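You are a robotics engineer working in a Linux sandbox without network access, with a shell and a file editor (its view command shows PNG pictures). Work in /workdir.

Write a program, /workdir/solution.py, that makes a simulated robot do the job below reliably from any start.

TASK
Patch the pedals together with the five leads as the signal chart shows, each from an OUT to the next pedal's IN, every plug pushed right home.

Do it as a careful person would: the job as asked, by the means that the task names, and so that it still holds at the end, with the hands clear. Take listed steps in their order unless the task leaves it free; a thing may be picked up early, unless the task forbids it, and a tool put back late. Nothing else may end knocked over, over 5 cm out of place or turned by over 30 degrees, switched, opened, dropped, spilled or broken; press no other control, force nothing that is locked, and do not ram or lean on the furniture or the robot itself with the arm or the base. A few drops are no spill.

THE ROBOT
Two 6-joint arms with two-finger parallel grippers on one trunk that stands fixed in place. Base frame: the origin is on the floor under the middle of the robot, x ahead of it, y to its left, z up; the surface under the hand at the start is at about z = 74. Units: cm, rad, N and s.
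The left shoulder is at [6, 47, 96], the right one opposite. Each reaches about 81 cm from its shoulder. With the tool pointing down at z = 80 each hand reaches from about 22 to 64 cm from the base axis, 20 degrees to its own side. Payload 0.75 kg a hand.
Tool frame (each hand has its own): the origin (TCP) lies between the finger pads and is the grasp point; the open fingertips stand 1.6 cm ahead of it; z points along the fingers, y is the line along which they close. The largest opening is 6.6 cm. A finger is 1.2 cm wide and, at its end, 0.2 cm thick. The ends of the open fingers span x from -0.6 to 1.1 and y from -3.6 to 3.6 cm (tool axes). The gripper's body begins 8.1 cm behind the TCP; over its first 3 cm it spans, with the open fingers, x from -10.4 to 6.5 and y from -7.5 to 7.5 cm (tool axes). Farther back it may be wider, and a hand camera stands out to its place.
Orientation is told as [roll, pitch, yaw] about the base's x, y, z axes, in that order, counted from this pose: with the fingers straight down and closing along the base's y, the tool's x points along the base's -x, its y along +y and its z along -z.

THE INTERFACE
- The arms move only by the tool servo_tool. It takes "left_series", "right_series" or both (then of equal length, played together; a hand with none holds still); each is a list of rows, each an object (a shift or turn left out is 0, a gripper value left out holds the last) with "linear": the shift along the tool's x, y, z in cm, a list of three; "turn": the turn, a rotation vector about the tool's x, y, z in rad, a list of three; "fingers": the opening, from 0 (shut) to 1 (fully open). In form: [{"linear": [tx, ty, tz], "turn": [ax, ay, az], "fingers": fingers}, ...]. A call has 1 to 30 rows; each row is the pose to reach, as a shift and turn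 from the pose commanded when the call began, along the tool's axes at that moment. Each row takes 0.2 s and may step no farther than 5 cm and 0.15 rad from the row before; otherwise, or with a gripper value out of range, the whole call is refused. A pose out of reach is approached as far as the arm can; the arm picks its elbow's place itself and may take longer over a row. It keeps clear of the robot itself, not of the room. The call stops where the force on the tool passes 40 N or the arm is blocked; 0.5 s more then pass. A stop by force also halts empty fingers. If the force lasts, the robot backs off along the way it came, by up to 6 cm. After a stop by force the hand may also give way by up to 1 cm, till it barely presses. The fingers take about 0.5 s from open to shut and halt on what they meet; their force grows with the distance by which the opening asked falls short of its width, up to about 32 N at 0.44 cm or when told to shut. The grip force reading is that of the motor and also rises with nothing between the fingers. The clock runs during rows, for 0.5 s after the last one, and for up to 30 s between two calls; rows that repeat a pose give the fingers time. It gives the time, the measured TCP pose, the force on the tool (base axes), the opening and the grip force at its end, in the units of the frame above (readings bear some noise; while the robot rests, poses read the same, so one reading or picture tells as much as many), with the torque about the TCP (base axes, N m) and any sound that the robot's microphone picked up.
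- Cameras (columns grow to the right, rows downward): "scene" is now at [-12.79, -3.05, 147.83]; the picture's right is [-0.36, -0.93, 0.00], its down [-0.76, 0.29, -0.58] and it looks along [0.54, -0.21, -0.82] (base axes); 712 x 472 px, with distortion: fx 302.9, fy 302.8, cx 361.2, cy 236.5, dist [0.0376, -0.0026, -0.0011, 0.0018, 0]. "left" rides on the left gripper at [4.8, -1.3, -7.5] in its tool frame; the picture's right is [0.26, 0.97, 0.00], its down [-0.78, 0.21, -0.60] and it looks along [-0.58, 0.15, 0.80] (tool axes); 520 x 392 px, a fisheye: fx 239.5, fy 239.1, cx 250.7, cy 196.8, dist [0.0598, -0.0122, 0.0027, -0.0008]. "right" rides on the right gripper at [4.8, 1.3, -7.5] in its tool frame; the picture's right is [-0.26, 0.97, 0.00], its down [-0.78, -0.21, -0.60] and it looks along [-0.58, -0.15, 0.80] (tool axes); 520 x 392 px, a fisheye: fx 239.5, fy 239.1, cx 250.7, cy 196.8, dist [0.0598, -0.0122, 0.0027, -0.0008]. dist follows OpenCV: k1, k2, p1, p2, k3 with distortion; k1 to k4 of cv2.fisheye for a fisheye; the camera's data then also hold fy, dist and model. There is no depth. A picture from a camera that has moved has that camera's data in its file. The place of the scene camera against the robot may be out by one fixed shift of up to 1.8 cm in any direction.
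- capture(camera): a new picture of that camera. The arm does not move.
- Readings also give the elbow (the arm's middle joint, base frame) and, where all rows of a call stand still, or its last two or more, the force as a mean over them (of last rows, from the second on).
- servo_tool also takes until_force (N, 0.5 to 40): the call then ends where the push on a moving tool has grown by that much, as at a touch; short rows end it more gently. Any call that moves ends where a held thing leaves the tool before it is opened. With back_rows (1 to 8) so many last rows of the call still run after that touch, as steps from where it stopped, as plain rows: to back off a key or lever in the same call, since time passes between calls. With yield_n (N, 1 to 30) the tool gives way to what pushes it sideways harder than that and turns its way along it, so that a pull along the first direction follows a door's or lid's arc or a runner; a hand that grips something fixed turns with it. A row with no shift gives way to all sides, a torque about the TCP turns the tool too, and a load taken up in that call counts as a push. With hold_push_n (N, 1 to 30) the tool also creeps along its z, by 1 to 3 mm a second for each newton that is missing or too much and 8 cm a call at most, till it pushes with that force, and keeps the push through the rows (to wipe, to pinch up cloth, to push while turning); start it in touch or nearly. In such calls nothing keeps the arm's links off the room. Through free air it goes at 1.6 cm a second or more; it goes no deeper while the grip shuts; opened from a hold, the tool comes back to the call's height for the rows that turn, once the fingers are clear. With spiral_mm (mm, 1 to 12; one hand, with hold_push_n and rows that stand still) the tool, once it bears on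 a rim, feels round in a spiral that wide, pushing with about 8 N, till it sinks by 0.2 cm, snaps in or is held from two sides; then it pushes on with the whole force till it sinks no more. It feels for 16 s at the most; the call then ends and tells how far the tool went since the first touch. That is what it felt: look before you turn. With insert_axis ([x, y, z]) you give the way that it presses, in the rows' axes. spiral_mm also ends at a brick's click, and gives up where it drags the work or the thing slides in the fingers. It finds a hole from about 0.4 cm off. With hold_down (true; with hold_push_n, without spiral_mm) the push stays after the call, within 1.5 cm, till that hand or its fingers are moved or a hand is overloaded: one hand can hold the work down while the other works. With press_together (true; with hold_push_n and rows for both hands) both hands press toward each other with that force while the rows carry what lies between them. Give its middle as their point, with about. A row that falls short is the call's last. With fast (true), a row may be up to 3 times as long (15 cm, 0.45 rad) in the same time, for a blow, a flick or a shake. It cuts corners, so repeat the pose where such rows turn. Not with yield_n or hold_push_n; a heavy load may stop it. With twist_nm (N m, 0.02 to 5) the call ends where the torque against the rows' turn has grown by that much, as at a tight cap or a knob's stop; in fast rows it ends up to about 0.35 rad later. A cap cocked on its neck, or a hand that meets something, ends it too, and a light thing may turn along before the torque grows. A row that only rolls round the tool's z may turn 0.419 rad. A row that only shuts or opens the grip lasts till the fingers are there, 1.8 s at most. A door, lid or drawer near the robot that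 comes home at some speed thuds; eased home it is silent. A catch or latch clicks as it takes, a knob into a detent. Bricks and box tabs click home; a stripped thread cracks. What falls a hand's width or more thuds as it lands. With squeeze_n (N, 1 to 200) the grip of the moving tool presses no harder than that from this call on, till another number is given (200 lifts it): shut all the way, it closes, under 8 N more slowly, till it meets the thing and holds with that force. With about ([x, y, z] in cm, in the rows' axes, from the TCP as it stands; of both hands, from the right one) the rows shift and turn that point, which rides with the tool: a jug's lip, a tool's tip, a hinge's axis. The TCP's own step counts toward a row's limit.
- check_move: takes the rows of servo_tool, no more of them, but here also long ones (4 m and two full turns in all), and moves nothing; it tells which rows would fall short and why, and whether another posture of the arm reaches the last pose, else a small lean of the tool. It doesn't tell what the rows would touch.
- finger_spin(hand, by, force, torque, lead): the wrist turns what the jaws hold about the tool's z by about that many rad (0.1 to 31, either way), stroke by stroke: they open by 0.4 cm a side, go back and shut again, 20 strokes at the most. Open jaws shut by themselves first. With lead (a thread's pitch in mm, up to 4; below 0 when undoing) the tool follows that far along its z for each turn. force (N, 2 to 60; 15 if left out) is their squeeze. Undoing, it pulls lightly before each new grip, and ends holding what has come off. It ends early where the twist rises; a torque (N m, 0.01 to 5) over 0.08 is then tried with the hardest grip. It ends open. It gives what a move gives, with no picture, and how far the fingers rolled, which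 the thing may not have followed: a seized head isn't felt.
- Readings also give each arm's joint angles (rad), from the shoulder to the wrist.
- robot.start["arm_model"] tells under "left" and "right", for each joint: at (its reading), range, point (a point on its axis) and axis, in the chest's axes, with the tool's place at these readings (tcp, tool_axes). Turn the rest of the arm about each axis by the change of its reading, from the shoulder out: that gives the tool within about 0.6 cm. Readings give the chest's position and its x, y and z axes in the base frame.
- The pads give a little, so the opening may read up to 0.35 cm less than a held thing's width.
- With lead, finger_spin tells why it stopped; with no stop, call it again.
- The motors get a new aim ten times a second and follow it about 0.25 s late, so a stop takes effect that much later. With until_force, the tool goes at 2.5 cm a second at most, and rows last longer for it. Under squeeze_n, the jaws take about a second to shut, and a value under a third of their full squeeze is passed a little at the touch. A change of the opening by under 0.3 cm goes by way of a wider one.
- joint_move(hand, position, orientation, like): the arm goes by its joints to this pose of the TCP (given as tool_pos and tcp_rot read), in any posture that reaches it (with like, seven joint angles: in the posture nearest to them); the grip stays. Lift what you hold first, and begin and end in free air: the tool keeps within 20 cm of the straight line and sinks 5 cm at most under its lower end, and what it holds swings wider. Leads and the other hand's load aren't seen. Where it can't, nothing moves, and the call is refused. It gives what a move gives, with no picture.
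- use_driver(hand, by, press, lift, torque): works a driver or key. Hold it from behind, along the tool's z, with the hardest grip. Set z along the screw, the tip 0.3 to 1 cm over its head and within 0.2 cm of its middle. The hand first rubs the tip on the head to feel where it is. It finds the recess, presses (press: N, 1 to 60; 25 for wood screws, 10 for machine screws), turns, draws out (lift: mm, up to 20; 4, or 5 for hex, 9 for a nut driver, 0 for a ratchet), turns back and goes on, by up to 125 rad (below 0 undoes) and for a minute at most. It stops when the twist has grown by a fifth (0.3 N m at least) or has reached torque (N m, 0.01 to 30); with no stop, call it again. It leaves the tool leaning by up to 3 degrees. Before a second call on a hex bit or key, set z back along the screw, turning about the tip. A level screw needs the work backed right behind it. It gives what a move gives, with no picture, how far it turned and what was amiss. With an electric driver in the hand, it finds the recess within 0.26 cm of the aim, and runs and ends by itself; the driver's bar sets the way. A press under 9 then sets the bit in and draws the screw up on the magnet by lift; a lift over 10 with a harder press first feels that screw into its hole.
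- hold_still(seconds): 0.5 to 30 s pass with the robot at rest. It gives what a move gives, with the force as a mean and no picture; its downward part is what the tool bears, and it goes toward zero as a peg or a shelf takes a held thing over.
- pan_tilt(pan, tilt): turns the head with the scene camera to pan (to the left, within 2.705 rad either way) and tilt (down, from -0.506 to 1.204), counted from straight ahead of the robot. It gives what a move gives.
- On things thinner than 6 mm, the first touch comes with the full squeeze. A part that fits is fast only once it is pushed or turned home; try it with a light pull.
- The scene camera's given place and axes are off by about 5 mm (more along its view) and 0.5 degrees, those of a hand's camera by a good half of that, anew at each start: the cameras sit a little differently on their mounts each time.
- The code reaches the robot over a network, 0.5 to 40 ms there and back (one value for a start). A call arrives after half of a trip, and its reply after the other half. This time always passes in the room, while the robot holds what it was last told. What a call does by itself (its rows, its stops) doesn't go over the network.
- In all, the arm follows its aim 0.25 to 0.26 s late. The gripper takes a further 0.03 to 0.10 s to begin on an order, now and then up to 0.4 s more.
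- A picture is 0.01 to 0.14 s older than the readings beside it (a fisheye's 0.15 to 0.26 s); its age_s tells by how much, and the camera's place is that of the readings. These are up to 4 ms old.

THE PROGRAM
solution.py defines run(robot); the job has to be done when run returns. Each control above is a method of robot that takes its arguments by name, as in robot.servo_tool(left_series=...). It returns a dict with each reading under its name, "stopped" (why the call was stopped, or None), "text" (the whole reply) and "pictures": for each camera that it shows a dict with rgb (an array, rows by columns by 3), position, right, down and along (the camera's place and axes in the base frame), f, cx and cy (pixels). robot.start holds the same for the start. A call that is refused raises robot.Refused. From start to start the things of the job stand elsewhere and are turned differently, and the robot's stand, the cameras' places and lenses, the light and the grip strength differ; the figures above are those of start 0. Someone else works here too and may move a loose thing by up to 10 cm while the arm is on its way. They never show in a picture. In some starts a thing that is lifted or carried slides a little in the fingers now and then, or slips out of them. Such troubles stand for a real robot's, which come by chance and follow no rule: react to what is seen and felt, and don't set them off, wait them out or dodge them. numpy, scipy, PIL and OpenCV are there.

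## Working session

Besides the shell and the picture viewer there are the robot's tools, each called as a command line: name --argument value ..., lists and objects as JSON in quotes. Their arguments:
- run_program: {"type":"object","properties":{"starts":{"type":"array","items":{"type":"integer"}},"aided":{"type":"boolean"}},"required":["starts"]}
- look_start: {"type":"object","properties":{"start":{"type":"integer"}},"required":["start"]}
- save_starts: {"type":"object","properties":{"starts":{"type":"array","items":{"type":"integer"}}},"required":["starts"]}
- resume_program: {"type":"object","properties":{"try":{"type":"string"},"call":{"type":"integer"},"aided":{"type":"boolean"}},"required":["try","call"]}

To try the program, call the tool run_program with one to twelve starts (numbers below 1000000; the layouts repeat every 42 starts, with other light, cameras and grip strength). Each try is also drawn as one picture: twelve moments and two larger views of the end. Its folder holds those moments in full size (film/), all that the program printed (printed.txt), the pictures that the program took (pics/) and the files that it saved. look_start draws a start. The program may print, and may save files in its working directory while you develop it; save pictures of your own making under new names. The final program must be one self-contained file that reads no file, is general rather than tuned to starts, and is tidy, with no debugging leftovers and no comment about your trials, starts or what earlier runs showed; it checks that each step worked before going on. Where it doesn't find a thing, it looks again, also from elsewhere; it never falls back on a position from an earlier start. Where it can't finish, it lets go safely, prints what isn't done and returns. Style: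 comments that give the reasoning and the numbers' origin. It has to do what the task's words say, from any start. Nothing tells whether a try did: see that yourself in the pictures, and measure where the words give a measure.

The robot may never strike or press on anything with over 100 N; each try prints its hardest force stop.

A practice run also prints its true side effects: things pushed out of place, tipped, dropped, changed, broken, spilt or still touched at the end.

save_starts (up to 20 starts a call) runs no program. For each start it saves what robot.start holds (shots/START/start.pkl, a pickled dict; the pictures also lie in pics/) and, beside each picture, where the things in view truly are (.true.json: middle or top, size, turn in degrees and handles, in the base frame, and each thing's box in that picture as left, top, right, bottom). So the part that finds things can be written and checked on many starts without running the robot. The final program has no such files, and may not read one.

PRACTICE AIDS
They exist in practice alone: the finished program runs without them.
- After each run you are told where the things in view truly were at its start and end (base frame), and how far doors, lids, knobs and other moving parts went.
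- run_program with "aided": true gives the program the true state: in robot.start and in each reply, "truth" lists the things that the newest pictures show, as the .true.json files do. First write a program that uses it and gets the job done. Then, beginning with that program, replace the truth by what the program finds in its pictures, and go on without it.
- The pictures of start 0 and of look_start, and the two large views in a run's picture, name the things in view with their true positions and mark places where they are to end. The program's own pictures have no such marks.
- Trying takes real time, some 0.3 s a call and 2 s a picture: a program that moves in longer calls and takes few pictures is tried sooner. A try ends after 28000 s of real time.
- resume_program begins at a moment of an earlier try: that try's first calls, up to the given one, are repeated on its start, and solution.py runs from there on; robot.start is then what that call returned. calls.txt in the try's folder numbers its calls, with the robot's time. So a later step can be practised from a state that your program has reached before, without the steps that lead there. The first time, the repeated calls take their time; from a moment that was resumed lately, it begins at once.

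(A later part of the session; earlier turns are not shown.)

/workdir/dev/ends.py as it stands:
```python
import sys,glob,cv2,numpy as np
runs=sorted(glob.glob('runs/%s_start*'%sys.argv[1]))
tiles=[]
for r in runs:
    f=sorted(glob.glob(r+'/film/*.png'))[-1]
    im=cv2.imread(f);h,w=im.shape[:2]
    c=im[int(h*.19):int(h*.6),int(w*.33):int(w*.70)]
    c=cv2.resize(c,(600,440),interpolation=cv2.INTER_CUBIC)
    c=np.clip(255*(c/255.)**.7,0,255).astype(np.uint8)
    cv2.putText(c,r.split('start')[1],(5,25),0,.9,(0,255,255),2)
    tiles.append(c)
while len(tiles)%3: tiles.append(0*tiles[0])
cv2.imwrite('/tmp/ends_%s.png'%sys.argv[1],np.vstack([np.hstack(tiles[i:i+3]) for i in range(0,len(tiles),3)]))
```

View /tmp/ends_044.png

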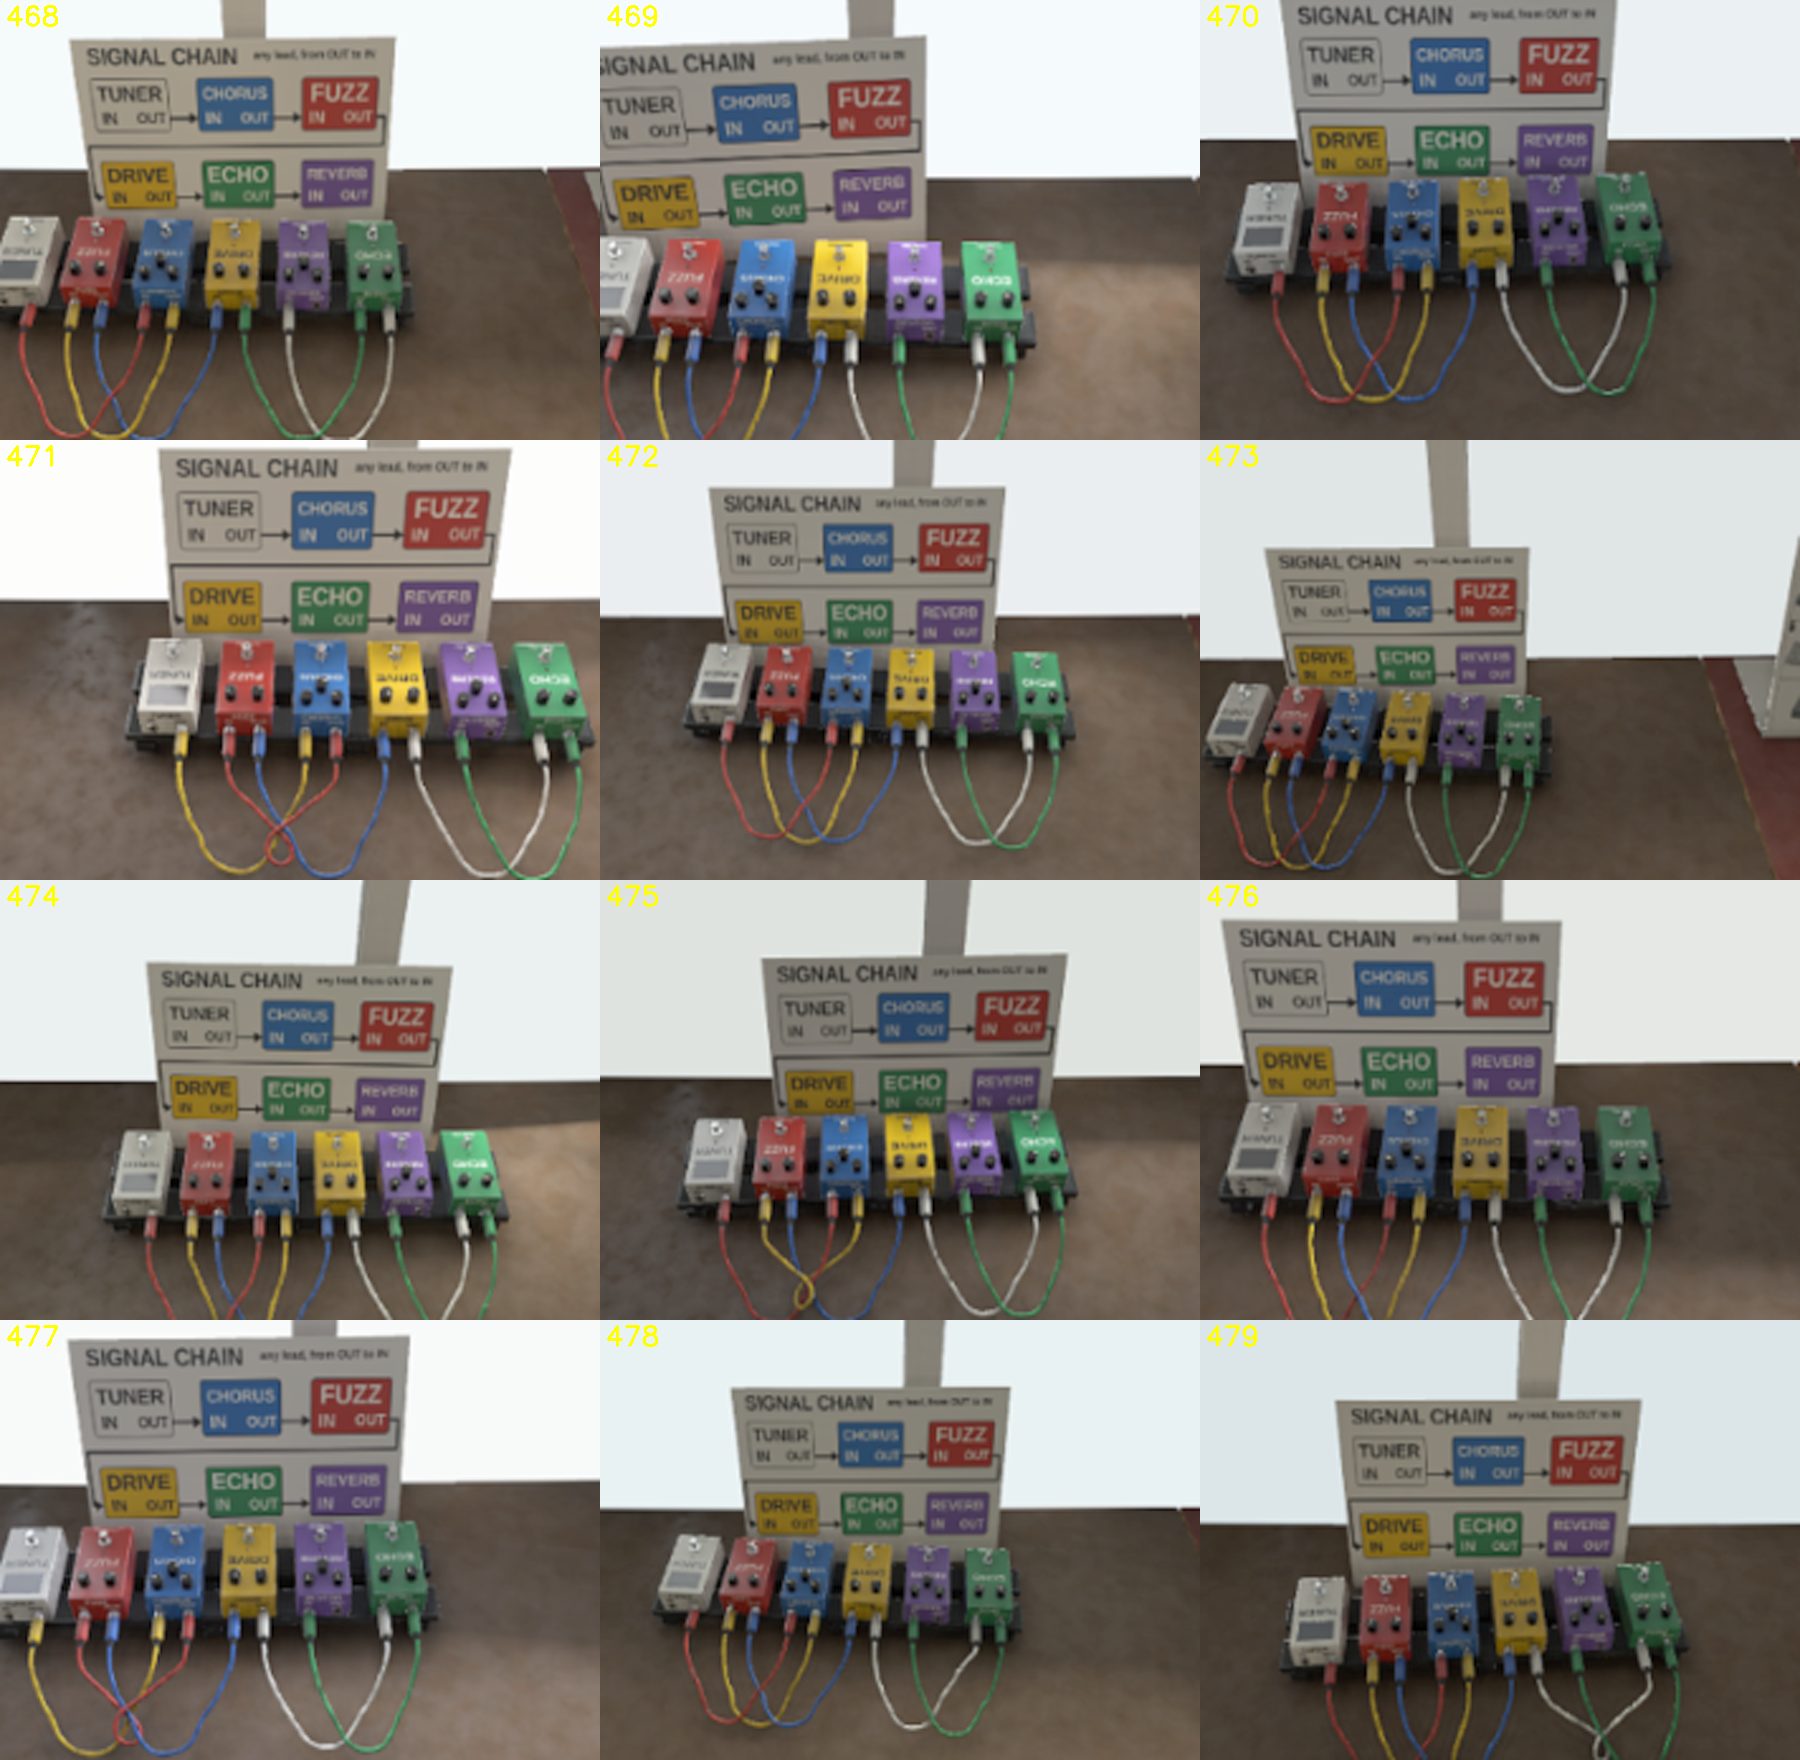

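run_program --starts '[480,481,482,483,484,485,486,487,488,489,490,491]'

```text
start 480: the program ran to its end; ended at 701 s after 486 calls; force stops 7, the hardest at 40 N; side effects: none; picture: runs/045_start480/film.png
truly, at the start (base frame, cm): red patch lead middle [44.7, 43.1, 74.3]; red plug middle [56.7, 42.0, 74.6], turned -108.0 degrees; red plug middle [55.1, 37.0, 74.6], turned -108.0 degrees; yellow patch lead middle [33.8, 31.1, 74.3]; yellow plug middle [45.3, 27.3, 74.6], turned -121.0 degrees; yellow plug middle [42.6, 22.8, 74.6], turned -121.0 degrees; blue patch lead middle [32.7, 10.0, 74.3]; blue plug middle [44.8, 8.6, 74.6], turned -109.0 degrees; blue plug middle [43.1, 3.7, 74.6], turned -109.0 degrees; white patch lead middle [27.2, -12.0, 74.3]; white plug middle [39.2, -10.7, 74.6], turned -96.0 degrees; white plug middle [38.7, -15.9, 74.6], turned -96.0 degrees; green patch lead middle [30.9, -30.7, 74.3]; green plug middle [41.7, -25.5, 74.6], turned -77.0 degrees; green plug middle [42.9, -30.6, 74.6], turned -77.0 degrees; pedalboard middle [56.9, 0.6, 78.5], turned -90.0 degrees
truly, at the end (base frame, cm): red patch lead middle [39.4, 14.2, 77.1]; red plug middle [50.5, 21.8, 78.6], turned -90.0 degrees; red plug middle [50.5, 7.0, 78.6], turned -90.0 degrees; yellow patch lead middle [39.2, 9.8, 77.1]; yellow plug middle [50.5, 16.2, 78.6], turned -90.0 degrees; yellow plug middle [50.4, 3.4, 78.6], turned -91.0 degrees; blue patch lead middle [39.4, 5.3, 76.9]; blue plug middle [50.5, 12.6, 78.6], turned -90.0 degrees; blue plug middle [50.4, -2.2, 78.6], turned -90.0 degrees; white patch lead middle [39.3, -13.2, 77.1]; white plug middle [50.4, -5.8, 78.6], turned -90.0 degrees; white plug middle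 [50.4, -20.6, 78.6], turned -91.0 degrees; green patch lead middle [39.1, -17.7, 77.2]; green plug middle [50.4, -11.4, 78.6], turned -90.0 degrees; green plug middle [50.4, -24.2, 78.6], turned -90.0 degrees; valve holder middle [41.5, -80.4, 75.3], turned -90.0 degrees
All five leads are patched, and every plug was seen right home.

start 481: the program ran to its end; ended at 707 s after 494 calls; force stops 14, the hardest at 40 N; side effects: none; picture: runs/045_start481/film.png
truly, at the start (base frame, cm): red patch lead middle [44.6, 36.0, 74.3]; red plug middle [56.6, 37.8, 74.6], turned -94.0 degrees; red plug middle [56.2, 32.6, 74.6], turned -94.0 degrees; yellow patch lead middle [34.2, 20.7, 74.3]; yellow plug middle [45.9, 23.5, 74.6], turned -89.0 degrees; yellow plug middle [46.0, 18.3, 74.6], turned -89.0 degrees; blue patch lead middle [33.2, -5.1, 74.3]; blue plug middle [42.4, 2.7, 74.6], turned -62.0 degrees; blue plug middle [44.9, -1.9, 74.6], turned -62.0 degrees; white patch lead middle [33.7, -13.4, 74.3]; white plug middle [44.8, -8.7, 74.6], turned -79.0 degrees; white plug middle [45.7, -13.8, 74.6], turned -79.0 degrees; green patch lead middle [32.2, -30.1, 74.3]; green plug middle [42.2, -23.4, 74.6], turned -68.0 degrees; green plug middle [44.1, -28.2, 74.6], turned -68.0 degrees; pedalboard middle [58.9, 0.3, 78.5], turned -89.0 degrees
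truly, at the end (base frame, cm): red patch lead middle [41.0, 13.5, 77.1]; red plug middle [52.0, 21.3, 78.6], turned -88.0 degrees; red plug middle [52.3, 6.5, 78.6], turned -89.0 degrees; yellow patch lead middle [41.0, 9.0, 77.1]; yellow plug middle [52.1, 15.7, 78.6], turned -89.0 degrees; yellow plug middle [52.4, 2.9, 78.6], turned -89.0 degrees; blue patch lead middle [41.2, 4.5, 77.0]; blue plug middle [52.2, 12.1, 78.6], turned -88.0 degrees; blue plug middle [52.5, -2.6, 78.6], turned -89.0 degrees; white patch lead middle [41.7, -13.9, 77.1]; white plug middle [52.6, -6.3, 78.6], turned -88.0 degrees; white plug middle [52.9, -21.0, 78.6], turned -89.0 degrees; green patch lead middle [41.6, -18.4, 77.1]; green plug middle [52.7, -11.9, 78.6], turned -88.0 degrees; green plug middle [53.0, -24.6, 78.6], turned -89.0 degrees
All five leads are patched, and every plug was seen right home.

start 482: the program ran to its end; ended at 1557 s after 894 calls; force stops 12, the hardest at 40 N; side effects: none; picture: runs/045_start482/film.png
truly, at the start (base frame, cm): red patch lead middle [30.4, 30.6, 74.3]; red plug middle [39.9, 38.1, 74.6], turned -64.0 degrees; red plug middle [42.2, 33.4, 74.6], turned -64.0 degrees; yellow patch lead middle [32.7, 21.3, 74.3]; yellow plug middle [44.4, 24.2, 74.6], turned -89.0 degrees; yellow plug middle [44.5, 19.0, 74.6], turned -88.0 degrees; blue patch lead middle [28.3, -0.4, 74.5]; blue plug middle [40.2, 2.7, 74.6], turned -87.0 degrees; blue plug middle [40.1, -2.0, 74.6], turned -85.0 degrees; white patch lead middle [34.2, -3.5, 74.7]; white plug middle [44.1, -8.3, 74.7], turned 72.0 degrees; white plug middle [42.6, -11.8, 74.7], turned 38.0 degrees; green patch lead middle [22.1, -20.7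, 74.3]; green plug middle [33.8, -17.7, 74.6], turned -88.0 degrees; green plug middle [34.0, -22.9, 74.6], turned -88.0 degrees; pedalboard middle [57.0, 2.0, 78.5], turned -92.0 degrees
truly, at the end (base frame, cm): red patch lead middle [39.9, 16.2, 77.0]; red plug middle [51.1, 23.4, 78.6], turned -92.0 degrees; red plug middle [50.7, 8.6, 78.6], turned -92.0 degrees; yellow patch lead middle [39.6, 11.7, 76.9]; yellow plug middle [51.0, 17.8, 78.6], turned -92.0 degrees; yellow plug middle [50.6, 5.0, 78.6], turned -92.0 degrees; blue patch lead middle [39.8, 7.3, 76.4]; blue plug middle [50.9, 14.2, 78.6], turned -91.0 degrees; blue plug middle [50.5, -0.6, 78.6], turned -92.0 degrees; white patch lead middle [49.1, -2.6, 75.0]; green patch lead middle [38.7, -15.8, 77.1]; green plug middle [50.2, -9.8, 78.6], turned -91.0 degrees; green plug middle [49.8, -22.6, 78.6], turned -92.0 degrees; valve holder middle [41.5, -80.4, 75.3], turned -90.0 degrees
Not done: no loose white plug is to be seen. Jacks without their plug: DRIVE OUT, ECHO IN.

start 483: the program ran to its end; ended at 692 s after 478 calls; force stops 0; side effects: none; picture: runs/045_start483/film.png
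truly, at the start (base frame, cm): red patch lead middle [27.2, 18.7, 74.3]; red plug middle [38.9, 21.6, 74.6], turned -89.0 degrees; red plug middle [39.1, 16.4, 74.6], turned -89.0 degrees; yellow patch lead middle [29.4, 8.6, 74.3]; yellow plug middle [40.9, 12.3, 74.6], turned -85.0 degrees; yellow plug middle [41.4, 7.1, 74.6], turned -85.0 degrees; blue patch lead middle [28.2, -5.1, 74.3]; blue plug middle [40.3, -5.1, 74.6], turned -102.0 degrees; blue plug middle [39.2, -10.1, 74.6], turned -102.0 degrees; white patch lead middle [26.5, -22.9, 74.3]; white plug middle [37.1, -17.2, 74.6], turned -74.0 degrees; white plug middle [38.5, -22.2, 74.6], turned -74.0 degrees; green patch lead middle [21.1, -34.2, 74.3]; green plug middle [31.7, -28.5, 74.6], turned -74.0 degrees; green plug middle [33.2, -33.5, 74.6], turned -74.0 degrees; pedalboard middle [56.6, -3.8, 78.5], turned -87.0 degrees
truly, at the end (base frame, cm): red patch lead middle [38.4, 9.0, 77.4]; red plug middle [49.2, 17.0, 78.6], turned -87.0 degrees; red plug middle [49.8, 2.3, 78.6], turned -88.0 degrees; yellow patch lead middle [38.5, 4.5, 76.8]; yellow plug middle [49.4, 11.5, 78.6], turned -87.0 degrees; yellow plug middle [50.0, -1.3, 78.6], turned -88.0 degrees; blue patch lead middle [38.7, 0.0, 77.2]; blue plug middle [49.5, 7.8, 78.6], turned -87.0 degrees; blue plug middle [50.2, -6.9, 78.6], turned -88.0 degrees; white patch lead middle [39.7, -18.4, 77.1]; white plug middle [50.4, -10.5, 78.6], turned -87.0 degrees; white plug middle [51.0, -25.3, 78.6], turned -88.0 degrees; green patch lead middle [39.6, -22.9, 77.1]; green plug middle [50.5, -16.1, 78.6], turned -88.0 degrees; green plug middle [51.2, -28.9, 78.6], turned -88.0 degrees; scrap tray middle [36.5, 75.3, 75.5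], turned -90.0 degrees
All five leads are patched, and every plug was seen right home.

start 484: the program ran to its end; ended at 762 s after 509 calls; force stops 0; side effects: none; picture: runs/045_start484/film.png
truly, at the start (base frame, cm): red patch lead middle [31.6, 35.0, 74.3]; red plug middle [43.4, 37.6, 74.6], turned -90.0 degrees; red plug middle [43.4, 32.4, 74.6], turned -90.0 degrees; yellow patch lead middle [29.8, 14.2, 74.3]; yellow plug middle [41.6, 16.6, 74.6], turned -91.0 degrees; yellow plug middle [41.5, 11.4, 74.6], turned -91.0 degrees; blue patch lead middle [28.1, -1.1, 74.5]; blue plug middle [40.1, 1.7, 74.6], turned -88.0 degrees; blue plug middle [39.7, -2.6, 74.6], turned -84.0 degrees; white patch lead middle [27.3, -7.0, 74.5]; white plug middle [39.2, -7.4, 74.6], turned -104.0 degrees; white plug middle [38.2, -12.5, 74.6], turned -103.0 degrees; green patch lead middle [21.0, -25.3, 74.3]; green plug middle [31.2, -18.9, 74.6], turned -70.0 degrees; green plug middle [33.0, -23.7, 74.6], turned -70.0 degrees; pedalboard middle [55.5, 1.1, 78.5], turned -88.0 degrees
truly, at the end (base frame, cm): red patch lead middle [37.4, 14.0, 77.0]; red plug middle [48.1, 22.0, 78.6], turned -87.0 degrees; red plug middle [48.8, 7.2, 78.6], turned -88.0 degrees; yellow patch lead middle [37.5, 9.4, 76.7]; yellow plug middle [48.4, 16.4, 78.6], turned -87.0 degrees; yellow plug middle [48.9, 3.6, 78.6], turned -88.0 degrees; blue patch lead middle [37.8, 5.0, 77.1]; blue plug middle [48.5, 12.8, 78.6], turned -87.0 degrees; blue plug middle [49.2, -2.0, 78.6], turned -88.0 degrees; white patch lead middle [38.8, -13.5, 76.5]; white plug middle [49.3, -5.6, 78.6], turned -87.0 degrees; white plug middle [50.0, -20.3,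 78.6], turned -88.0 degrees; green patch lead middle [38.6, -18.0, 77.2]; green plug middle [49.6, -11.2, 78.6], turned -87.0 degrees; green plug middle [50.1, -23.9, 78.6], turned -88.0 degrees
All five leads are patched, and every plug was seen right home.

start 485: the program ran to its end; ended at 900 s after 621 calls; force stops 0; side effects: none; picture: runs/045_start485/film.png
truly, at the start (base frame, cm): red patch lead middle [23.1, 24.1, 74.3]; red plug middle [31.4, 32.9, 74.6], turned -56.0 degrees; red plug middle [34.4, 28.6, 74.6], turned -56.0 degrees; yellow patch lead middle [27.1, 11.4, 74.3]; yellow plug middle [38.2, 16.1, 74.6], turned -80.0 degrees; yellow plug middle [39.2, 11.0, 74.6], turned -80.0 degrees; blue patch lead middle [26.1, 2.5, 74.5]; blue plug middle [38.2, 5.1, 74.6], turned -89.0 degrees; blue plug middle [37.8, -0.2, 74.6], turned -90.0 degrees; white patch lead middle [30.6, -3.5, 74.3]; white plug middle [42.4, -4.0, 74.6], turned -106.0 degrees; white plug middle [41.6, -9.0, 74.6], turned -106.0 degrees; green patch lead middle [21.4, -21.9, 74.3]; green plug middle [32.9, -18.3, 74.6], turned -85.0 degrees; green plug middle [33.4, -23.5, 74.6], turned -85.0 degrees; pedalboard middle [55.3, 4.0, 78.5], turned -92.0 degrees
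truly, at the end (base frame, cm): red patch lead middle [38.2, 18.3, 77.1]; red plug middle [49.5, 25.4, 78.6], turned -91.0 degrees; red plug middle [49.1, 10.6, 78.6], turned -92.0 degrees; yellow patch lead middle [38.0, 13.7, 76.7]; yellow plug middle [49.3, 19.8, 78.6], turned -91.0 degrees; yellow plug middle [49.0, 7.0, 78.6], turned -92.0 degrees; blue patch lead middle [37.9, 9.3, 76.9]; blue plug middle [49.2, 16.2, 78.6], turned -91.0 degrees; blue plug middle [48.7, 1.4, 78.6], turned -92.0 degrees; white patch lead middle [37.5, -9.4, 76.7]; white plug middle [48.7, -2.2, 78.6], turned -91.0 degrees; white plug middle [48.3, -17.0, 78.6], turned -92.0 degrees; green patch lead middle [37.1, -13.8, 77.2]; green plug middle [48.5, -7.8, 78.6], turned -92.0 degrees; green plug middle [48.2, -20.6, 78.6], turned -92.0 degrees; valve holder middle [41.5, -80.4, 75.3], turned -90.0 degrees
All five leads are patched, and every plug was seen right home.

start 486: the program ran to its end; ended at 703 s after 500 calls; force stops 0; side effects: none; picture: runs/045_start486/film.png
truly, at the start (base frame, cm): red patch lead middle [22.0, 32.2, 74.3]; red plug middle [33.4, 28.2, 74.6], turned -122.0 degrees; red plug middle [30.7, 23.7, 74.6], turned -122.0 degrees; yellow patch lead middle [19.8, 6.6, 74.3]; yellow plug middle [30.9, 11.2, 74.6], turned -80.0 degrees; yellow plug middle [31.8, 6.1, 74.6], turned -80.0 degrees; blue patch lead middle [22.6, -3.4, 74.3]; blue plug middle [34.2, 0.1, 74.6], turned -86.0 degrees; blue plug middle [34.6, -5.1, 74.6], turned -86.0 degrees; white patch lead middle [22.9, -18.0, 74.3]; white plug middle [34.7, -15.5, 74.6], turned -90.0 degrees; white plug middle [34.7, -20.7, 74.6], turned -90.0 degrees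; green patch lead middle [25.7, -31.1, 74.3]; green plug middle [37.1, -27.2, 74.6], turned -83.0 degrees; green plug middle [37.7, -32.4, 74.6], turned -83.0 degrees; pedalboard middle [50.7, -1.5, 78.5], turned -88.0 degrees
truly, at the end (base frame, cm): red patch lead middle [32.6, 11.6, 77.4]; red plug middle [43.5, 19.5, 78.6], turned -87.0 degrees; red plug middle [44.1, 4.7, 78.6], turned -88.0 degrees; yellow patch lead middle [32.8, 7.0, 76.8]; yellow plug middle [43.7, 13.9, 78.6], turned -88.0 degrees; yellow plug middle [44.2, 1.1, 78.6], turned -88.0 degrees; blue patch lead middle [33.0, 2.6, 77.1]; blue plug middle [43.8, 10.3, 78.6], turned -88.0 degrees; blue plug middle [44.4, -4.5, 78.6], turned -88.0 degrees; white patch lead middle [33.8, -15.9, 77.1]; white plug middle [44.5, -8.1, 78.6], turned -88.0 degrees; white plug middle [45.1, -22.9, 78.6], turned -88.0 degrees; green patch lead middle [33.7, -20.4, 77.1]; green plug middle [44.7, -13.7, 78.6], turned -88.0 degrees; green plug middle [45.2, -26.5, 78.6], turned -88.0 degrees; scrap tray middle [31.5, 80.3, 75.5], turned -90.0 degrees
All five leads are patched, and every plug was seen right home.

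start 487: the program ran to its end; ended at 867 s after 561 calls; force stops 3, the hardest at 40 N; side effects: none; picture: runs/045_start487/film.png
truly, at the start (base frame, cm): red patch lead middle [21.2, 9.9, 74.4]; red plug middle [32.9, 13.5, 74.6], turned -86.0 degrees; red plug middle [33.1, 8.1, 74.7], turned -85.0 degrees; yellow patch lead middle [30.4, 7.2, 74.3]; yellow plug middle [42.1, 10.1, 74.6], turned -89.0 degrees; yellow plug middle [42.2, 4.9, 74.6], turned -89.0 degrees; blue patch lead middle [28.4, -10.7, 74.5]; blue plug middle [37.9, -3.1, 74.6], turned -62.0 degrees; blue plug middle [40.1, -7.7, 74.7], turned -63.0 degrees; white patch lead middle [28.7, -14.4, 74.5]; white plug middle [41.4, -15.3, 74.6], turned -105.0 degrees; white plug middle [38.6, -20.4, 74.6], turned -104.0 degrees; green patch lead middle [21.2, -34.1, 74.3]; green plug middle [32.3, -29.4, 74.6], turned -79.0 degrees; green plug middle [33.3, -34.5, 74.6], turned -79.0 degrees; pedalboard middle [54.7, -1.9, 78.5], turned -88.0 degrees
truly, at the end (base frame, cm): red patch lead middle [36.9, 11.2, 76.5]; red plug middle [47.5, 19.1, 78.6], turned -88.0 degrees; red plug middle [48.1, 4.3, 78.6], turned -88.0 degrees; yellow patch lead middle [36.9, 6.9, 76.5]; yellow plug middle [47.7, 13.5, 78.6], turned -88.0 degrees; yellow plug middle [48.2, 0.7, 78.6], turned -88.0 degrees; blue patch lead middle [38.1, 2.1, 77.6]; blue plug middle [47.9, 9.9, 78.6], turned 93.0 degrees; blue plug middle [48.3, -4.9, 78.6], turned 91.0 degrees; white patch lead middle [37.9, -21.1, 76.5]; white plug middle [48.7, -14.1, 78.6], turned -88.0 degrees; white plug middle [49.1, -26.9, 78.6], turned -88.0 degrees; green patch lead middle [38.6, -16.2, 77.9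]; green plug middle [49.0, -23.3, 78.6], turned -89.0 degrees; green plug middle [48.5, -8.5, 78.6], turned -88.0 degrees; scrap tray middle [36.5, 75.3, 75.5], turned -90.0 degrees
All five leads are patched, and every plug was seen right home.

start 488: the program ran to its end; ended at 695 s after 488 calls; force stops 0; side effects: none; picture: runs/045_start488/film.png
truly, at the start (base frame, cm): red patch lead middle [18.2, 25.4, 74.3]; red plug middle [29.7, 29.1, 74.6], turned -84.0 degrees; red plug middle [30.2, 24.0, 74.6], turned -84.0 degrees; yellow patch lead middle [22.0, 9.3, 74.3]; yellow plug middle [32.2, 15.7, 74.6], turned -70.0 degrees; yellow plug middle [34.0, 10.8, 74.6], turned -70.0 degrees; blue patch lead middle [23.0, -2.7, 74.3]; blue plug middle [35.0, -1.6, 74.6], turned -97.0 degrees; blue plug middle [34.4, -6.8, 74.6], turned -97.0 degrees; white patch lead middle [23.9, -17.2, 74.3]; white plug middle [35.9, -16.3, 74.6], turned -98.0 degrees; white plug middle [35.2, -21.5, 74.6], turned -98.0 degrees; green patch lead middle [25.5, -32.8, 74.3]; green plug middle [37.4, -30.8, 74.6], turned -92.0 degrees; green plug middle [37.2, -36.0, 74.6], turned -92.0 degrees; pedalboard middle [50.0, 0.4, 78.5], turned -92.0 degrees
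truly, at the end (base frame, cm): red patch lead middle [32.8, 14.7, 77.5]; red plug middle [44.2, 21.8, 78.6], turned -92.0 degrees; red plug middle [43.7, 7.0, 78.6], turned -92.0 degrees; yellow patch lead middle [32.6, 10.1, 76.9]; yellow plug middle [44.0, 16.2, 78.6], turned -92.0 degrees; yellow plug middle [43.6, 3.4, 78.6], turned -92.0 degrees; blue patch lead middle [32.5, 5.7, 77.2]; blue plug middle [43.9, 12.6, 78.6], turned -92.0 degrees; blue plug middle [43.4, -2.2, 78.6], turned -92.0 degrees; white patch lead middle [32.0, -12.8, 77.1]; white plug middle [43.3, -5.8, 78.6], turned -92.0 degrees; white plug middle [42.8, -20.6, 78.6], turned -92.0 degrees; green patch lead middle [31.6, -17.4, 77.2]; green plug middle [43.1, -11.4, 78.6], turned -92.0 degrees; green plug middle [42.6, -24.2, 78.6], turned -92.0 degrees; scrap tray middle [31.5, 80.3, 75.5], turned -90.0 degrees
All five leads are patched, and every plug was seen right home.

start 489: the program ran to its end; ended at 679 s after 473 calls; force stops 0; side effects: none; picture: runs/045_start489/film.png
truly, at the start (base frame, cm): red patch lead middle [35.3, 44.4, 74.3]; red plug middle [47.3, 45.9, 74.6], turned -96.0 degrees; red plug middle [46.8, 40.7, 74.6], turned -96.0 degrees; yellow patch lead middle [29.7, 21.5, 74.3]; yellow plug middle [41.2, 25.0, 74.6], turned -86.0 degrees; yellow plug middle [41.6, 19.8, 74.6], turned -86.0 degrees; blue patch lead middle [30.1, 11.4, 74.3]; blue plug middle [42.3, 11.5, 74.6], turned -102.0 degrees; blue plug middle [41.2, 6.4, 74.6], turned -102.0 degrees; white patch lead middle [24.5, 0.3, 74.3]; white plug middle [36.5, 0.5, 74.6], turned -101.0 degrees; white plug middle [35.5, -4.6, 74.6], turned -101.0 degrees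; green patch lead middle [28.7, -23.2, 74.3]; green plug middle [38.5, -16.2, 74.6], turned -67.0 degrees; green plug middle [40.6, -21.0, 74.6], turned -67.0 degrees; pedalboard middle [55.3, 7.0, 78.5], turned -87.0 degrees
truly, at the end (base frame, cm): red patch lead middle [37.0, 19.8, 77.3]; red plug middle [47.7, 27.8, 78.6], turned -87.0 degrees; red plug middle [48.5, 13.0, 78.6], turned -87.0 degrees; yellow patch lead middle [37.1, 15.3, 77.1]; yellow plug middle [48.0, 22.2, 78.6], turned -87.0 degrees; yellow plug middle [48.7, 9.4, 78.6], turned -87.0 degrees; blue patch lead middle [37.7, 10.4, 76.4]; blue plug middle [48.2, 18.6, 78.6], turned -87.0 degrees; blue plug middle [48.9, 3.9, 78.6], turned -87.0 degrees; white patch lead middle [38.4, -7.7, 77.3]; white plug middle [49.1, 0.2, 78.6], turned -87.0 degrees; white plug middle [49.9, -14.5, 78.6], turned -88.0 degrees; green patch lead middle [38.5, -12.2, 76.9]; green plug middle [49.4, -5.4, 78.6], turned -87.0 degrees; green plug middle [50.1, -18.1, 78.6], turned -87.0 degrees; valve holder middle [41.5, -75.4, 75.3], turned -90.0 degrees
All five leads are patched, and every plug was seen right home.

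start 490: the program ran to its end; ended at 742 s after 502 calls; force stops 0; side effects: none; picture: runs/045_start490/film.png
truly, at the start (base frame, cm): red patch lead middle [34.0, 30.0, 74.3]; red plug middle [45.6, 26.4, 74.6], turned -120.0 degrees; red plug middle [43.0, 21.9, 74.6], turned -120.0 degrees; yellow patch lead middle [32.2, 10.6, 74.3]; yellow plug middle [43.8, 13.8, 74.6], turned -87.0 degrees; yellow plug middle [44.1, 8.6, 74.6], turned -87.0 degrees; blue patch lead middle [32.4, -0.3, 74.3]; blue plug middle [44.5, 0.5, 74.6], turned -99.0 degrees; blue plug middle [43.7, -4.7, 74.6], turned -99.0 degrees; white patch lead middle [30.8, -16.3, 74.3]; white plug middle [40.9, -10.0, 74.6], turned -70.0 degrees; white plug middle [42.9, -14.8, 74.6], turned -71.0 degrees; green patch lead middle [28.2, -21.9, 74.5]; green plug middle [40.0, -24.2, 74.6], turned -113.0 degrees; green plug middle [37.9, -29.0, 74.6], turned -114.0 degrees; pedalboard middle [59.1, -0.8, 78.5], turned -90.0 degrees
truly, at the end (base frame, cm): red patch lead middle [41.4, 12.8, 77.5]; red plug middle [52.6, 20.4, 78.6], turned -89.0 degrees; red plug middle [52.6, 5.6, 78.6], turned -90.0 degrees; yellow patch lead middle [41.4, 8.3, 76.8]; yellow plug middle [52.6, 14.8, 78.6], turned -90.0 degrees; yellow plug middle [52.6, 2.0, 78.6], turned -90.0 degrees; blue patch lead middle [41.5, 3.8, 77.1]; blue plug middle [52.6, 11.2, 78.6], turned -89.0 degrees; blue plug middle [52.7, -3.6, 78.6], turned -90.0 degrees; white patch lead middle [41.6, -19.3, 76.5]; white plug middle [52.7, -12.8, 78.6], turned -89.0 degrees; white plug middle [52.7, -25.6, 78.6], turned -90.0 degrees; green patch lead middle [41.7, -14.7, 76.9]; green plug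 middle [52.7, -7.2, 78.6], turned -90.0 degrees; green plug middle [52.7, -22.0, 78.6], turned -90.0 degrees
All five leads are patched, and every plug was seen right home.

start 491: the program ran to its end; ended at 687 s after 488 calls; force stops 13, the hardest at 40 N; side effects: none; picture: runs/045_start491/film.png
truly, at the start (base frame, cm): red patch lead middle [33.3, 27.4, 74.3]; red plug middle [41.3, 36.5, 74.6], turned -54.0 degrees; red plug middle [44.4, 32.3, 74.6], turned -54.0 degrees; yellow patch lead middle [35.5, 18.1, 74.3]; yellow plug middle [45.7, 24.6, 74.6], turned -70.0 degrees; yellow plug middle [47.5, 19.7, 74.6], turned -70.0 degrees; blue patch lead middle [31.0, 3.1, 74.3]; blue plug middle [43.0, 4.7, 74.6], turned -94.0 degrees; blue plug middle [42.6, -0.4, 74.6], turned -94.0 degrees; white patch lead middle [32.6, -7.8, 74.3]; white plug middle [44.6, -7.5, 74.6], turned -100.0 degrees; white plug middle [43.7, -12.6, 74.6], turned -100.0 degrees; green patch lead middle [33.7, -19.2, 74.3]; green plug middle [45.8, -19.1, 74.6], turned -102.0 degrees; green plug middle [44.7, -24.2, 74.6], turned -102.0 degrees; pedalboard middle [60.1, 4.5, 78.5], turned -93.0 degrees
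truly, at the end (base frame, cm): red patch lead middle [43.1, 19.0, 77.1]; red plug middle [54.6, 26.0, 78.6], turned -92.0 degrees; red plug middle [53.9, 11.2, 78.6], turned -93.0 degrees; yellow patch lead middle [42.8, 14.5, 77.0]; yellow plug middle [54.3, 20.4, 78.6], turned -92.0 degrees; yellow plug middle [53.7, 7.6, 78.6], turned -93.0 degrees; blue patch lead middle [42.8, 9.9, 76.8]; blue plug middle [54.2, 16.8, 78.6], turned -92.0 degrees; blue plug middle [53.5, 2.1, 78.6], turned -93.0 degrees; white patch lead middle [41.9, -8.5, 77.1]; white plug middle [53.3, -1.6, 78.6], turned -92.0 degrees; white plug middle [52.6, -16.3, 78.6], turned -93.0 degrees; green patch lead middle [41.5, -12.9, 77.1]; green plug middle [53.0, -7.2, 78.6], turned -92.0 degrees; green plug middle [52.5, -19.9, 78.6], turned -93.0 degrees
All five leads are patched, and every plug was seen right home.
```

```bash
cd /workdir && python dev/ends.py 045; sed -n 1060,1420p solution.py
```

```text
class Grip:
    """A plug in a hand: its middle and its axis in tool axes, and the tool's pitch against that axis."""

    def __init__(self, arm, lead, pose, pitch, view):
        place, axes = arm.pose()
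        self.arm, self.lead, self.pitch, self.width = arm, lead, pitch, arm.get('opening')
        self.middle, self.axis = (pose[:3] - place) @ axes, ahead(pose[3]) @ axes
        # It is known again by a drawing, which has the table behind it, and by this view, which needs none.
        points, drawn = plug_template(view.eye, pose, lead, .1)
        seen = view.sample(laid(pose, points))[0]
        own = (np.linalg.norm(drawn - tint(WOOD), axis=1) > .05) & (seen[:, 3] > .9) & (points[:, 0] > -5)
        self.looks = [(points, drawn), (points[own], seen[own, :3])]

    @property
    def tip(self):
        return self.middle + TIP * self.axis

    def holds(self):
        """Whether it is still there. Under load the pads give by up to 0.1 more."""
        return self.arm.get('opening') > max(self.width - .18, self.width / 2)

    def pose(self):
        place, axes = self.arm.pose()
        axis = axes @ self.axis
        return np.r_[place + axes @ self.middle, np.arctan2(axis[1], axis[0])]

    def tool_for(self, pose, roll=0.):
        """The tool's pose that puts the plug level at this pose."""
        axes = attitude(self.pitch, pose[3], roll)
        axes = turned(np.cross(axes @ self.axis, ahead(pose[3]))) @ axes
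        return pose[:3] - axes @ self.middle, axes


class Job:
    def __init__(self, robot):
        self.robot, self.reply = robot, robot.start
        self.arms = [Arm(self, 'left'), Arm(self, 'right')]
        self.head_error, self.ready = 0., False
        self.board, self.links, self.first_sight = None, [], None
        self.grip = None
        self.plugs = {}  # lead: poses of its loose plugs, as last seen
        self.seated = {}  # jack: the lead whose plug is in it
        self.snapped = set()  # the jacks whose plug has been heard to snap home
        self.setbacks = 0  # steps that have failed since the last plug went in
        self.tangled = set()  # the leads that have been seen to cross another
        self.misses = []  # (lead, pose, place on the barrel or None if no plug was there) of picks that failed

    def call(self, name, **arguments):
        reply = getattr(self.robot, name)(**arguments)
        if 'left_tool_pos' in reply:
            self.reply = reply
        return reply

    def look(self, arm):
        view = arm.view(self.call('capture', camera=arm.name)['pictures'][arm.name])
        return view

    def overview(self):
        view = View(self.call('capture', camera='scene')['pictures']['scene'])
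        view.eye[2] -= self.head_error
        return view

    def park(self, *arms):
        """Straight up out of the cables, then aside, out of the head camera's view."""
        for arm in arms or self.arms:
            place, axes = arm.pose()
            goal = np.array([33., 44 * arm.side, 100])
            if np.linalg.norm(place - goal) > 4:
                arm.go(goal, attitude(0), via=[(np.r_[place[:2], max(place[2], 90)], axes)], speed=4.5)

    def viewpoint(self, arm, back, left, up, pitch_deg, swing_deg=0, roll_deg=0):
        place = laid(self.board.pose, np.array([[-back, left, up]]))[0, 0]
        pitch, swing, roll = np.radians([pitch_deg, swing_deg * arm.side, roll_deg * arm.side])
        return place, attitude(pitch, self.board.pose[3] + swing, roll)

    def make_way_for(self, arm):
        self.park(*(other for other in self.arms if other is not arm))

    # ------------------------------------------------------------ getting ready

    def read_room(self):
        for pan, tilt in ((0, .9), (.15, .75), (-.15, .75), (0, 1.05)):
            self.call('pan_tilt', pan=pan, tilt=tilt)
            view = self.overview()
            board, score = find_board(view)
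            chain = read_chart(view, board) if score > .5 else None
            if chain:
                # The pedals' known spacing gives the head camera's true height over the table.
                error = board.pose[2] - TABLE_Z - JACK_HEIGHT
                self.head_error += error
                view.eye[2] -= error
                board.pose[2] -= error
                order = [board.pedals.index(name) for name in chain]
                self.board, self.links = board, [(2 * a + 1, 2 * b) for a, b in zip(order, order[1:])]
                self.first_sight = view, board
                return
        raise Trouble('the pedals and their chart could not be made out')

    def calibrate(self, arm):
        """Find the camera against the fingers, then the arm against the jacks from three sides."""
        for pitch in (0, .3, -.25):
            if pitch:
                arm.go(arm.pose()[0], attitude(pitch))
            views, openings = [], []
            for opening in (1.2, FULL_OPENING):
                arm.fingers(opening)
                views.append(View(self.call('capture', camera=arm.name)['pictures'][arm.name]))
                views[-1].eye, views[-1].axes = arm.mount
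                openings.append(arm.get('opening'))
            shift = camera_shift(views, openings)
            if shift is not None:
                arm.camera_shift = shift
                break
        sightings = []
        for back, left, *rest in ((8, 16, 10, 35), (13, 2, 12, 35, -10, -15), (8, 10.5, 4.5, 20, 0, -10)):
            arm.go(*self.viewpoint(arm, back, left * arm.side, *rest), speed=4)
            view = self.look(arm)
            rings = find_jacks(view, self.board, 2.5 if sightings else 6)
            if len(rings) < 2:
                break
            sightings.append((view, np.array([self.board.jack(jack) for jack in rings]), np.array([*rings.values()])))
            miss = arm.calibrate(sightings)
        self.park(arm)
        if len(sightings) < 3 or miss > 1.5:
            raise Trouble(f'the {arm.name} hand did not see the jacks where the head did')

    def prepare(self):
        self.park()
        self.read_room()
        for arm in self.arms:
            self.calibrate(arm)
        before = self.board
        self.find_board_again()
        if np.linalg.norm(self.board.corners() - before.corners(), axis=1).max() > .4:
            raise Trouble('the board moved while the arms were calibrated on it')
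        self.ready = True

    # ------------------------------------------------------------ finding things

    def find_board_again(self):
        self.park()
        view = self.overview()
        for reach in (1.5, 13.5):  # a push slides it a little; a person may move it by 10
            board, score = follow_board(view, self.board, *self.first_sight, reach)
            if score > (.85 if reach < 2 else .6):
                self.board = board
                return view
        raise Trouble('the board is not to be seen')

    def convincing(self, score, bar):
        """Whether a match passes. The longer nothing has worked, the fainter a match is worth a try."""
        return score > bar - .03 * min(self.setbacks, 5)

    def missed(self, lead, pose):
        """The places on the barrel of the picks that failed on this plug; None where it was not there at all."""
        return [place for name, where, place in self.misses
                if name == lead and np.linalg.norm(where[:3] - pose[:3]) < 2.5]

    def hide_fixtures(self, view):
        view.hide_long(self.board.corners(.3))
        view.hide_long(grid((8, PLATFORM[1, 0]), PLATFORM[:, 1], [PLATFORM[1, 2]]))
        for jack in self.seated:
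            view.hide(plug_corners(self.board.plug(jack))[0])

    def loose_plugs(self, view, low, high):
        """The plugs that this picture shows loose on the table between two corners: {lead: poses}."""
        self.hide_fixtures(view)
        ends = {lead: [self.board.plug(jack) for jack in self.seated if self.seated[jack] == lead] for lead in LEADS}
        found = []
        for lead in LEADS:
            for pose, score in find_plugs(view, lead, low, high) if len(ends[lead]) < 2 else ():
                # A cable across a plug spoils its match, so what was seen before counts too.
                score += .12 * any(np.linalg.norm(old[:3] - pose[:3]) < 1 for old in self.plugs.get(lead, ()))
                # A plug with its shaft under the board also fits the other way round, with its cable there.
                score -= .15 * self.board.covers(pose[:3] - 6 * ahead(pose[3]))
                found.append((score - .25 * self.missed(lead, pose).count(None), lead, pose))
        plugs, taken = {}, []
        for score, lead, pose in sorted(found, key=lambda match: -match[0]):
            barrel = pose[:2] - 1.8 * ahead(pose[3])[:2]
            if (self.convincing(score, .6) and len(ends[lead]) < 2
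                    and all(np.linalg.norm(barrel - other) > 1.1 for other in taken)
                    and all(np.linalg.norm(pose[:3] - end[:3]) < LEAD_LENGTH for end in ends[lead])):
                plugs.setdefault(lead, []).append(pose)
                ends[lead].append(pose)
                taken += list(body(pose))  # its metal could pass for a white plug
            if lead != 'white':
                taken.append(barrel)
        return plugs

    def survey(self):
        view = self.find_board_again()
        before, (x, y) = self.plugs, self.board.pose[:2]
        self.plugs = self.loose_plugs(view, (PLATFORM[1, 0] - 1, y - 56), (x + BOARD_DEPTH + 2, y + 56))
        for lead in LEADS:  # one that has been shoved into the board's shadow still has to be planned for
            if lead in before and lead not in {*self.plugs, *self.seated.values()}:
                self.look_for([lead], np.mean(before[lead], 0)[:2])
        self.park()

    @staticmethod
    def in_sight(place):
        """The nearest spot of the table that a hand can bring its camera over."""
        return np.clip(place[:2], (PLATFORM[1, 0] + 5, -50), (60, 50))

    def look_at(self, spot):
        """A picture of a spot of the table from 24 cm, clear of the fingers and if possible from in front."""
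        choices = []
        for arm, pitch, roll in itertools.product(self.arms, span(-.45, .15, .2), (0, .2, .4)):
            axes = attitude(pitch, 0, -arm.side * roll)
            place = np.r_[spot, TABLE_Z] - axes @ (arm.mount[0] + (-7, 0, 23))
            cost = arm.strain(place, axes, 54) + self.crowding(place, axes) + 4 * (pitch + .45) ** 2 + 6 * roll ** 2
            choices.append((cost, arm, place, axes))
        _, arm, place, axes = min(choices, key=lambda choice: choice[0])
        self.make_way_for(arm)
        arm.go(place, axes, speed=4, opening=FULL_OPENING)
        return self.look(arm)

    def find_crossings(self):
        """Where loose leads lie across each other. Which is on top only shows in a hand's picture."""
        found = []
        for pair in itertools.combinations([lead for lead in self.plugs if len(self.plugs[lead]) == 2], 2):
            first, second = (outline(self.plugs[lead]) for lead in pair)
            near = np.linalg.norm(first[:, None] - second, axis=-1) < 2
            if near.any():
                points = np.vstack([first[near.any(1)], second[near.any(0)]])
                spot = (points.min(0) + points.max(0)) / 2
                view = self.look_at(spot)
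                self.hide_fixtures(view)
                found += [(upper, lower, point) for upper, lower, point in crossings(view, pair, spot)
                          if all(np.linalg.norm(cable(self.plugs[lead]) - point, axis=1).min() < 3.2 for lead in pair)]
        self.tangled.update(lead for crossing in found for lead in crossing[:2])
        self.park()
        return found

    def look_for(self, leads, spot):
        """Note the plugs of these leads that a hand's camera sees around a spot; returns whether there are any."""
        plugs = self.loose_plugs(self.look_at(spot), spot - 12, spot + 12)
        self.plugs.update({lead: plugs[lead] for lead in leads if lead in plugs})
        return any(lead in plugs for lead in leads)

    def find_partner(self, lead):
        """Look to both sides of the only plug that shows of a lead: where its other lies decides its jack."""
        known, = self.plugs[lead]
        for side in (1, -1):
            spot = self.in_sight(known[:3] + 8 * side * leftward(self.board.pose[3]))
            for pose in self.loose_plugs(self.look_at(spot), spot - 12, spot + 12).get(lead, ()):
                if np.linalg.norm(body(pose)[1] - body(known)[1]) > 1.3:
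                    return self.plugs[lead].append(pose)

    def search(self, leads, near):
        """Search the table for a plug of one of these leads, beginning at this much to the left."""
        places = np.vstack([grid((-8, -19), span(-42, 42, 14), [0]), grid([4], (-39, 39), [0])])
        for place in sorted(places, key=lambda place: abs(place[1] - near) + abs(place[0] + 8) / 2):
            if self.look_for(leads, self.in_sight(laid(self.board.pose, place[None])[0, 0])):
                return self.park()
        self.misses.clear()
        raise Trouble(f"no loose {' or '.join(leads)} plug is to be seen")

    def sight_board(self, view, wanted, reach):
        """Put the board where this hand's picture shows it, above all the wanted jack; returns the jacks made out."""
        filled, shown = self.seated, view.image[..., 3].copy()
        # In pixels. Rings farther off are found as exactly, but what is left of the arm's errors tells on them.
        doubts = [3 if jack in filled else .7 if abs(jack - wanted) < 2 else 2 for jack in range(2 * len(PEDALS))]
        for _ in range(3):  # the templates and masks fit only once the board's pose is nearly right
            before = self.board
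            for jack in filled:
                view.hide(plug_corners(before.plug(jack))[0])
            rings = find_jacks(view, before, reach, filled)
            view.image[..., 3] = shown
            self.board, jacks = fit_board(view, before, rings, doubts)
            if all(np.linalg.norm(self.board.jack(jack) - before.jack(jack)) < .5 for jack in jacks):
                break
        return jacks

    # ------------------------------------------------------------ taking up and laying down

    def crowding(self, place, axes):
        """A cost for the hand coming within 0.7, its own doubt, of the platform, the board or a seated plug."""
        points = place + HAND @ axes.T
        local, half = self.board.local(points), BOARD_LENGTH / 2
        gaps = [clearance(points, *PLATFORM) - .7,
                clearance(local, (-.3, -half, -5), (BOARD_DEPTH, half, PEDAL_TOP + .1)),
                clearance(local, (1.2, -half, -5), (BOARD_DEPTH, half, KNOB_TOP))]
        gaps += [clearance(local - (0, self.board.offset(jack), 0), (-5.5, -.65, -.65), (0, .65, .65))
                 for jack in self.seated]
        return 8 * np.sum(np.maximum(.7 - np.array(gaps), 0) ** 2)

    def lean_at_plug(self, arm, pose, pitch):
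        """The best roll for gripping a plug on the table at this pitch: (cost, roll)."""
        def cost(roll):
            axes = attitude(pitch, pose[3], roll)
            place = grip_place(pose, axes)
            return arm.strain(place, axes, 53) + self.crowding(place, axes) + 60 * roll ** 2

        return min((cost(roll), roll) for roll in (0, .15, -.15, .3, -.3))

    def lean_at_jack(self, arm, jack, pitch):
        """The best roll at a jack: (cost, roll). Rolling toward its own shoulder spares the arm's reach."""
        def cost(roll):
            axes = attitude(pitch, self.board.pose[3], roll)
            return arm.strain(grip_place(self.board.plug(jack), axes), axes, 50) + 10 * roll ** 2

        return min((cost(roll), roll) for roll in -arm.side * np.radians((0, 10, 20, 30)))

    def choose(self, *leans):
        """The arm and pitch that suit all of some places best: (cost, arm, pitch, a roll for each place).

        Leaning ahead by 0.3 keeps the hand's body back from the pedals and lets its camera see their faces.
        """
        choices = []
        for arm, pitch in itertools.product(self.arms, np.radians((-17, -10, -3, 4, 11, 18, 25, 32))):
            costs, rolls = zip(*(lean(arm, where, pitch) for lean, where in leans))
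            choices.append((sum(costs) + 25 * (pitch - .3) ** 2, arm, pitch, *rolls))
        return min(choices, key=lambda choice: choice[0])

    @staticmethod
    def shut_on(arm, lead, least, most):
        arm.fingers(0)
        if not least < arm.get('opening') < most:
            raise Trouble(f"the fingers shut to {arm.get('opening')} cm on the {lead} plug")

    def take_hold(self, arm, lead, pose, pitch, seated=False):
        """Shut the fingers on the barrel between them, and see where along it they hold."""
        self.shut_on(arm, lead, .9, 1.38)  # it is 1.3 thick, less what the pads give
        place, axes = arm.pose()
        axis = np.cross(axes[:, 1], UP)  # the pads have squared the plug
        pose = np.r_[pose[:3], np.arctan2(axis[1], axis[0])]
        pose[:3] -= leftward(pose[3]) * ((pose[:3] - place) @ axes[:, 1]) / (leftward(pose[3]) @ axes[:, 1])
        view = self.look(arm)
        # Of a plug in its jack only the rear shows against the table, which tells no more than its place lengthwise.
        end, steps = (-1, (.1, 0, 0, 0)) if seated else (4.8, (.1, .06, .015, 0))
        looks = [plug_template(view.eye, pose, lead, .1, end)]
        change, score = match_bent(only_lead(view, lead, behind(pose)), pose, looks,
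                                   grid(span(-.8, .8, .2), [0], [0], [0]), steps)
        if not self.convincing(score, .45):
            raise Trouble(f'what the fingers hold does not look like the {lead} plug')
        pose[:3] += change[0] * ahead(pose[3]) + change[1] * leftward(pose[3])
        self.grip = Grip(arm, lead, pose, pitch, view)

    def slip_in(self, arm, place, axes, opening):
        """Stand over a place. Shut fingers slip past any cable that hangs there, and push it aside as they open."""
        arm.play([arm.command] * 3, .1)
        arm.go(place + 1.7 * UP, axes, via=[(place + 6 * UP, axes)], speed=2)
        arm.fingers(opening)

    def touch_down(self, arm, place, axes):
        """Lower the fingertips till they meet the table; returns by how much that was higher than usual.

        Up to 0.35 is the calibration's own scatter. A cable under them adds 0.46, and a plug 1.3.
        """
        usual = min(arm.touches, default=.4)
        for height in np.r_[1, np.arange(usual + .4, -1, -.3)]:
            arm.go(place + height * UP, axes, speed=.4, free=False)
            # The table is felt as the hand staying behind. Where it is not expected, a small lag may be friction.
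            lag = arm.pose()[0][2] - place[2] - height
            if lag > (.17 if arm.touches and height + lag < usual + .2 else .45):
                break
        arm.relax()
        height = arm.pose()[0][2] - place[2]
        if height > usual + .9:
            raise Trouble('something kept the fingers from the table')
```

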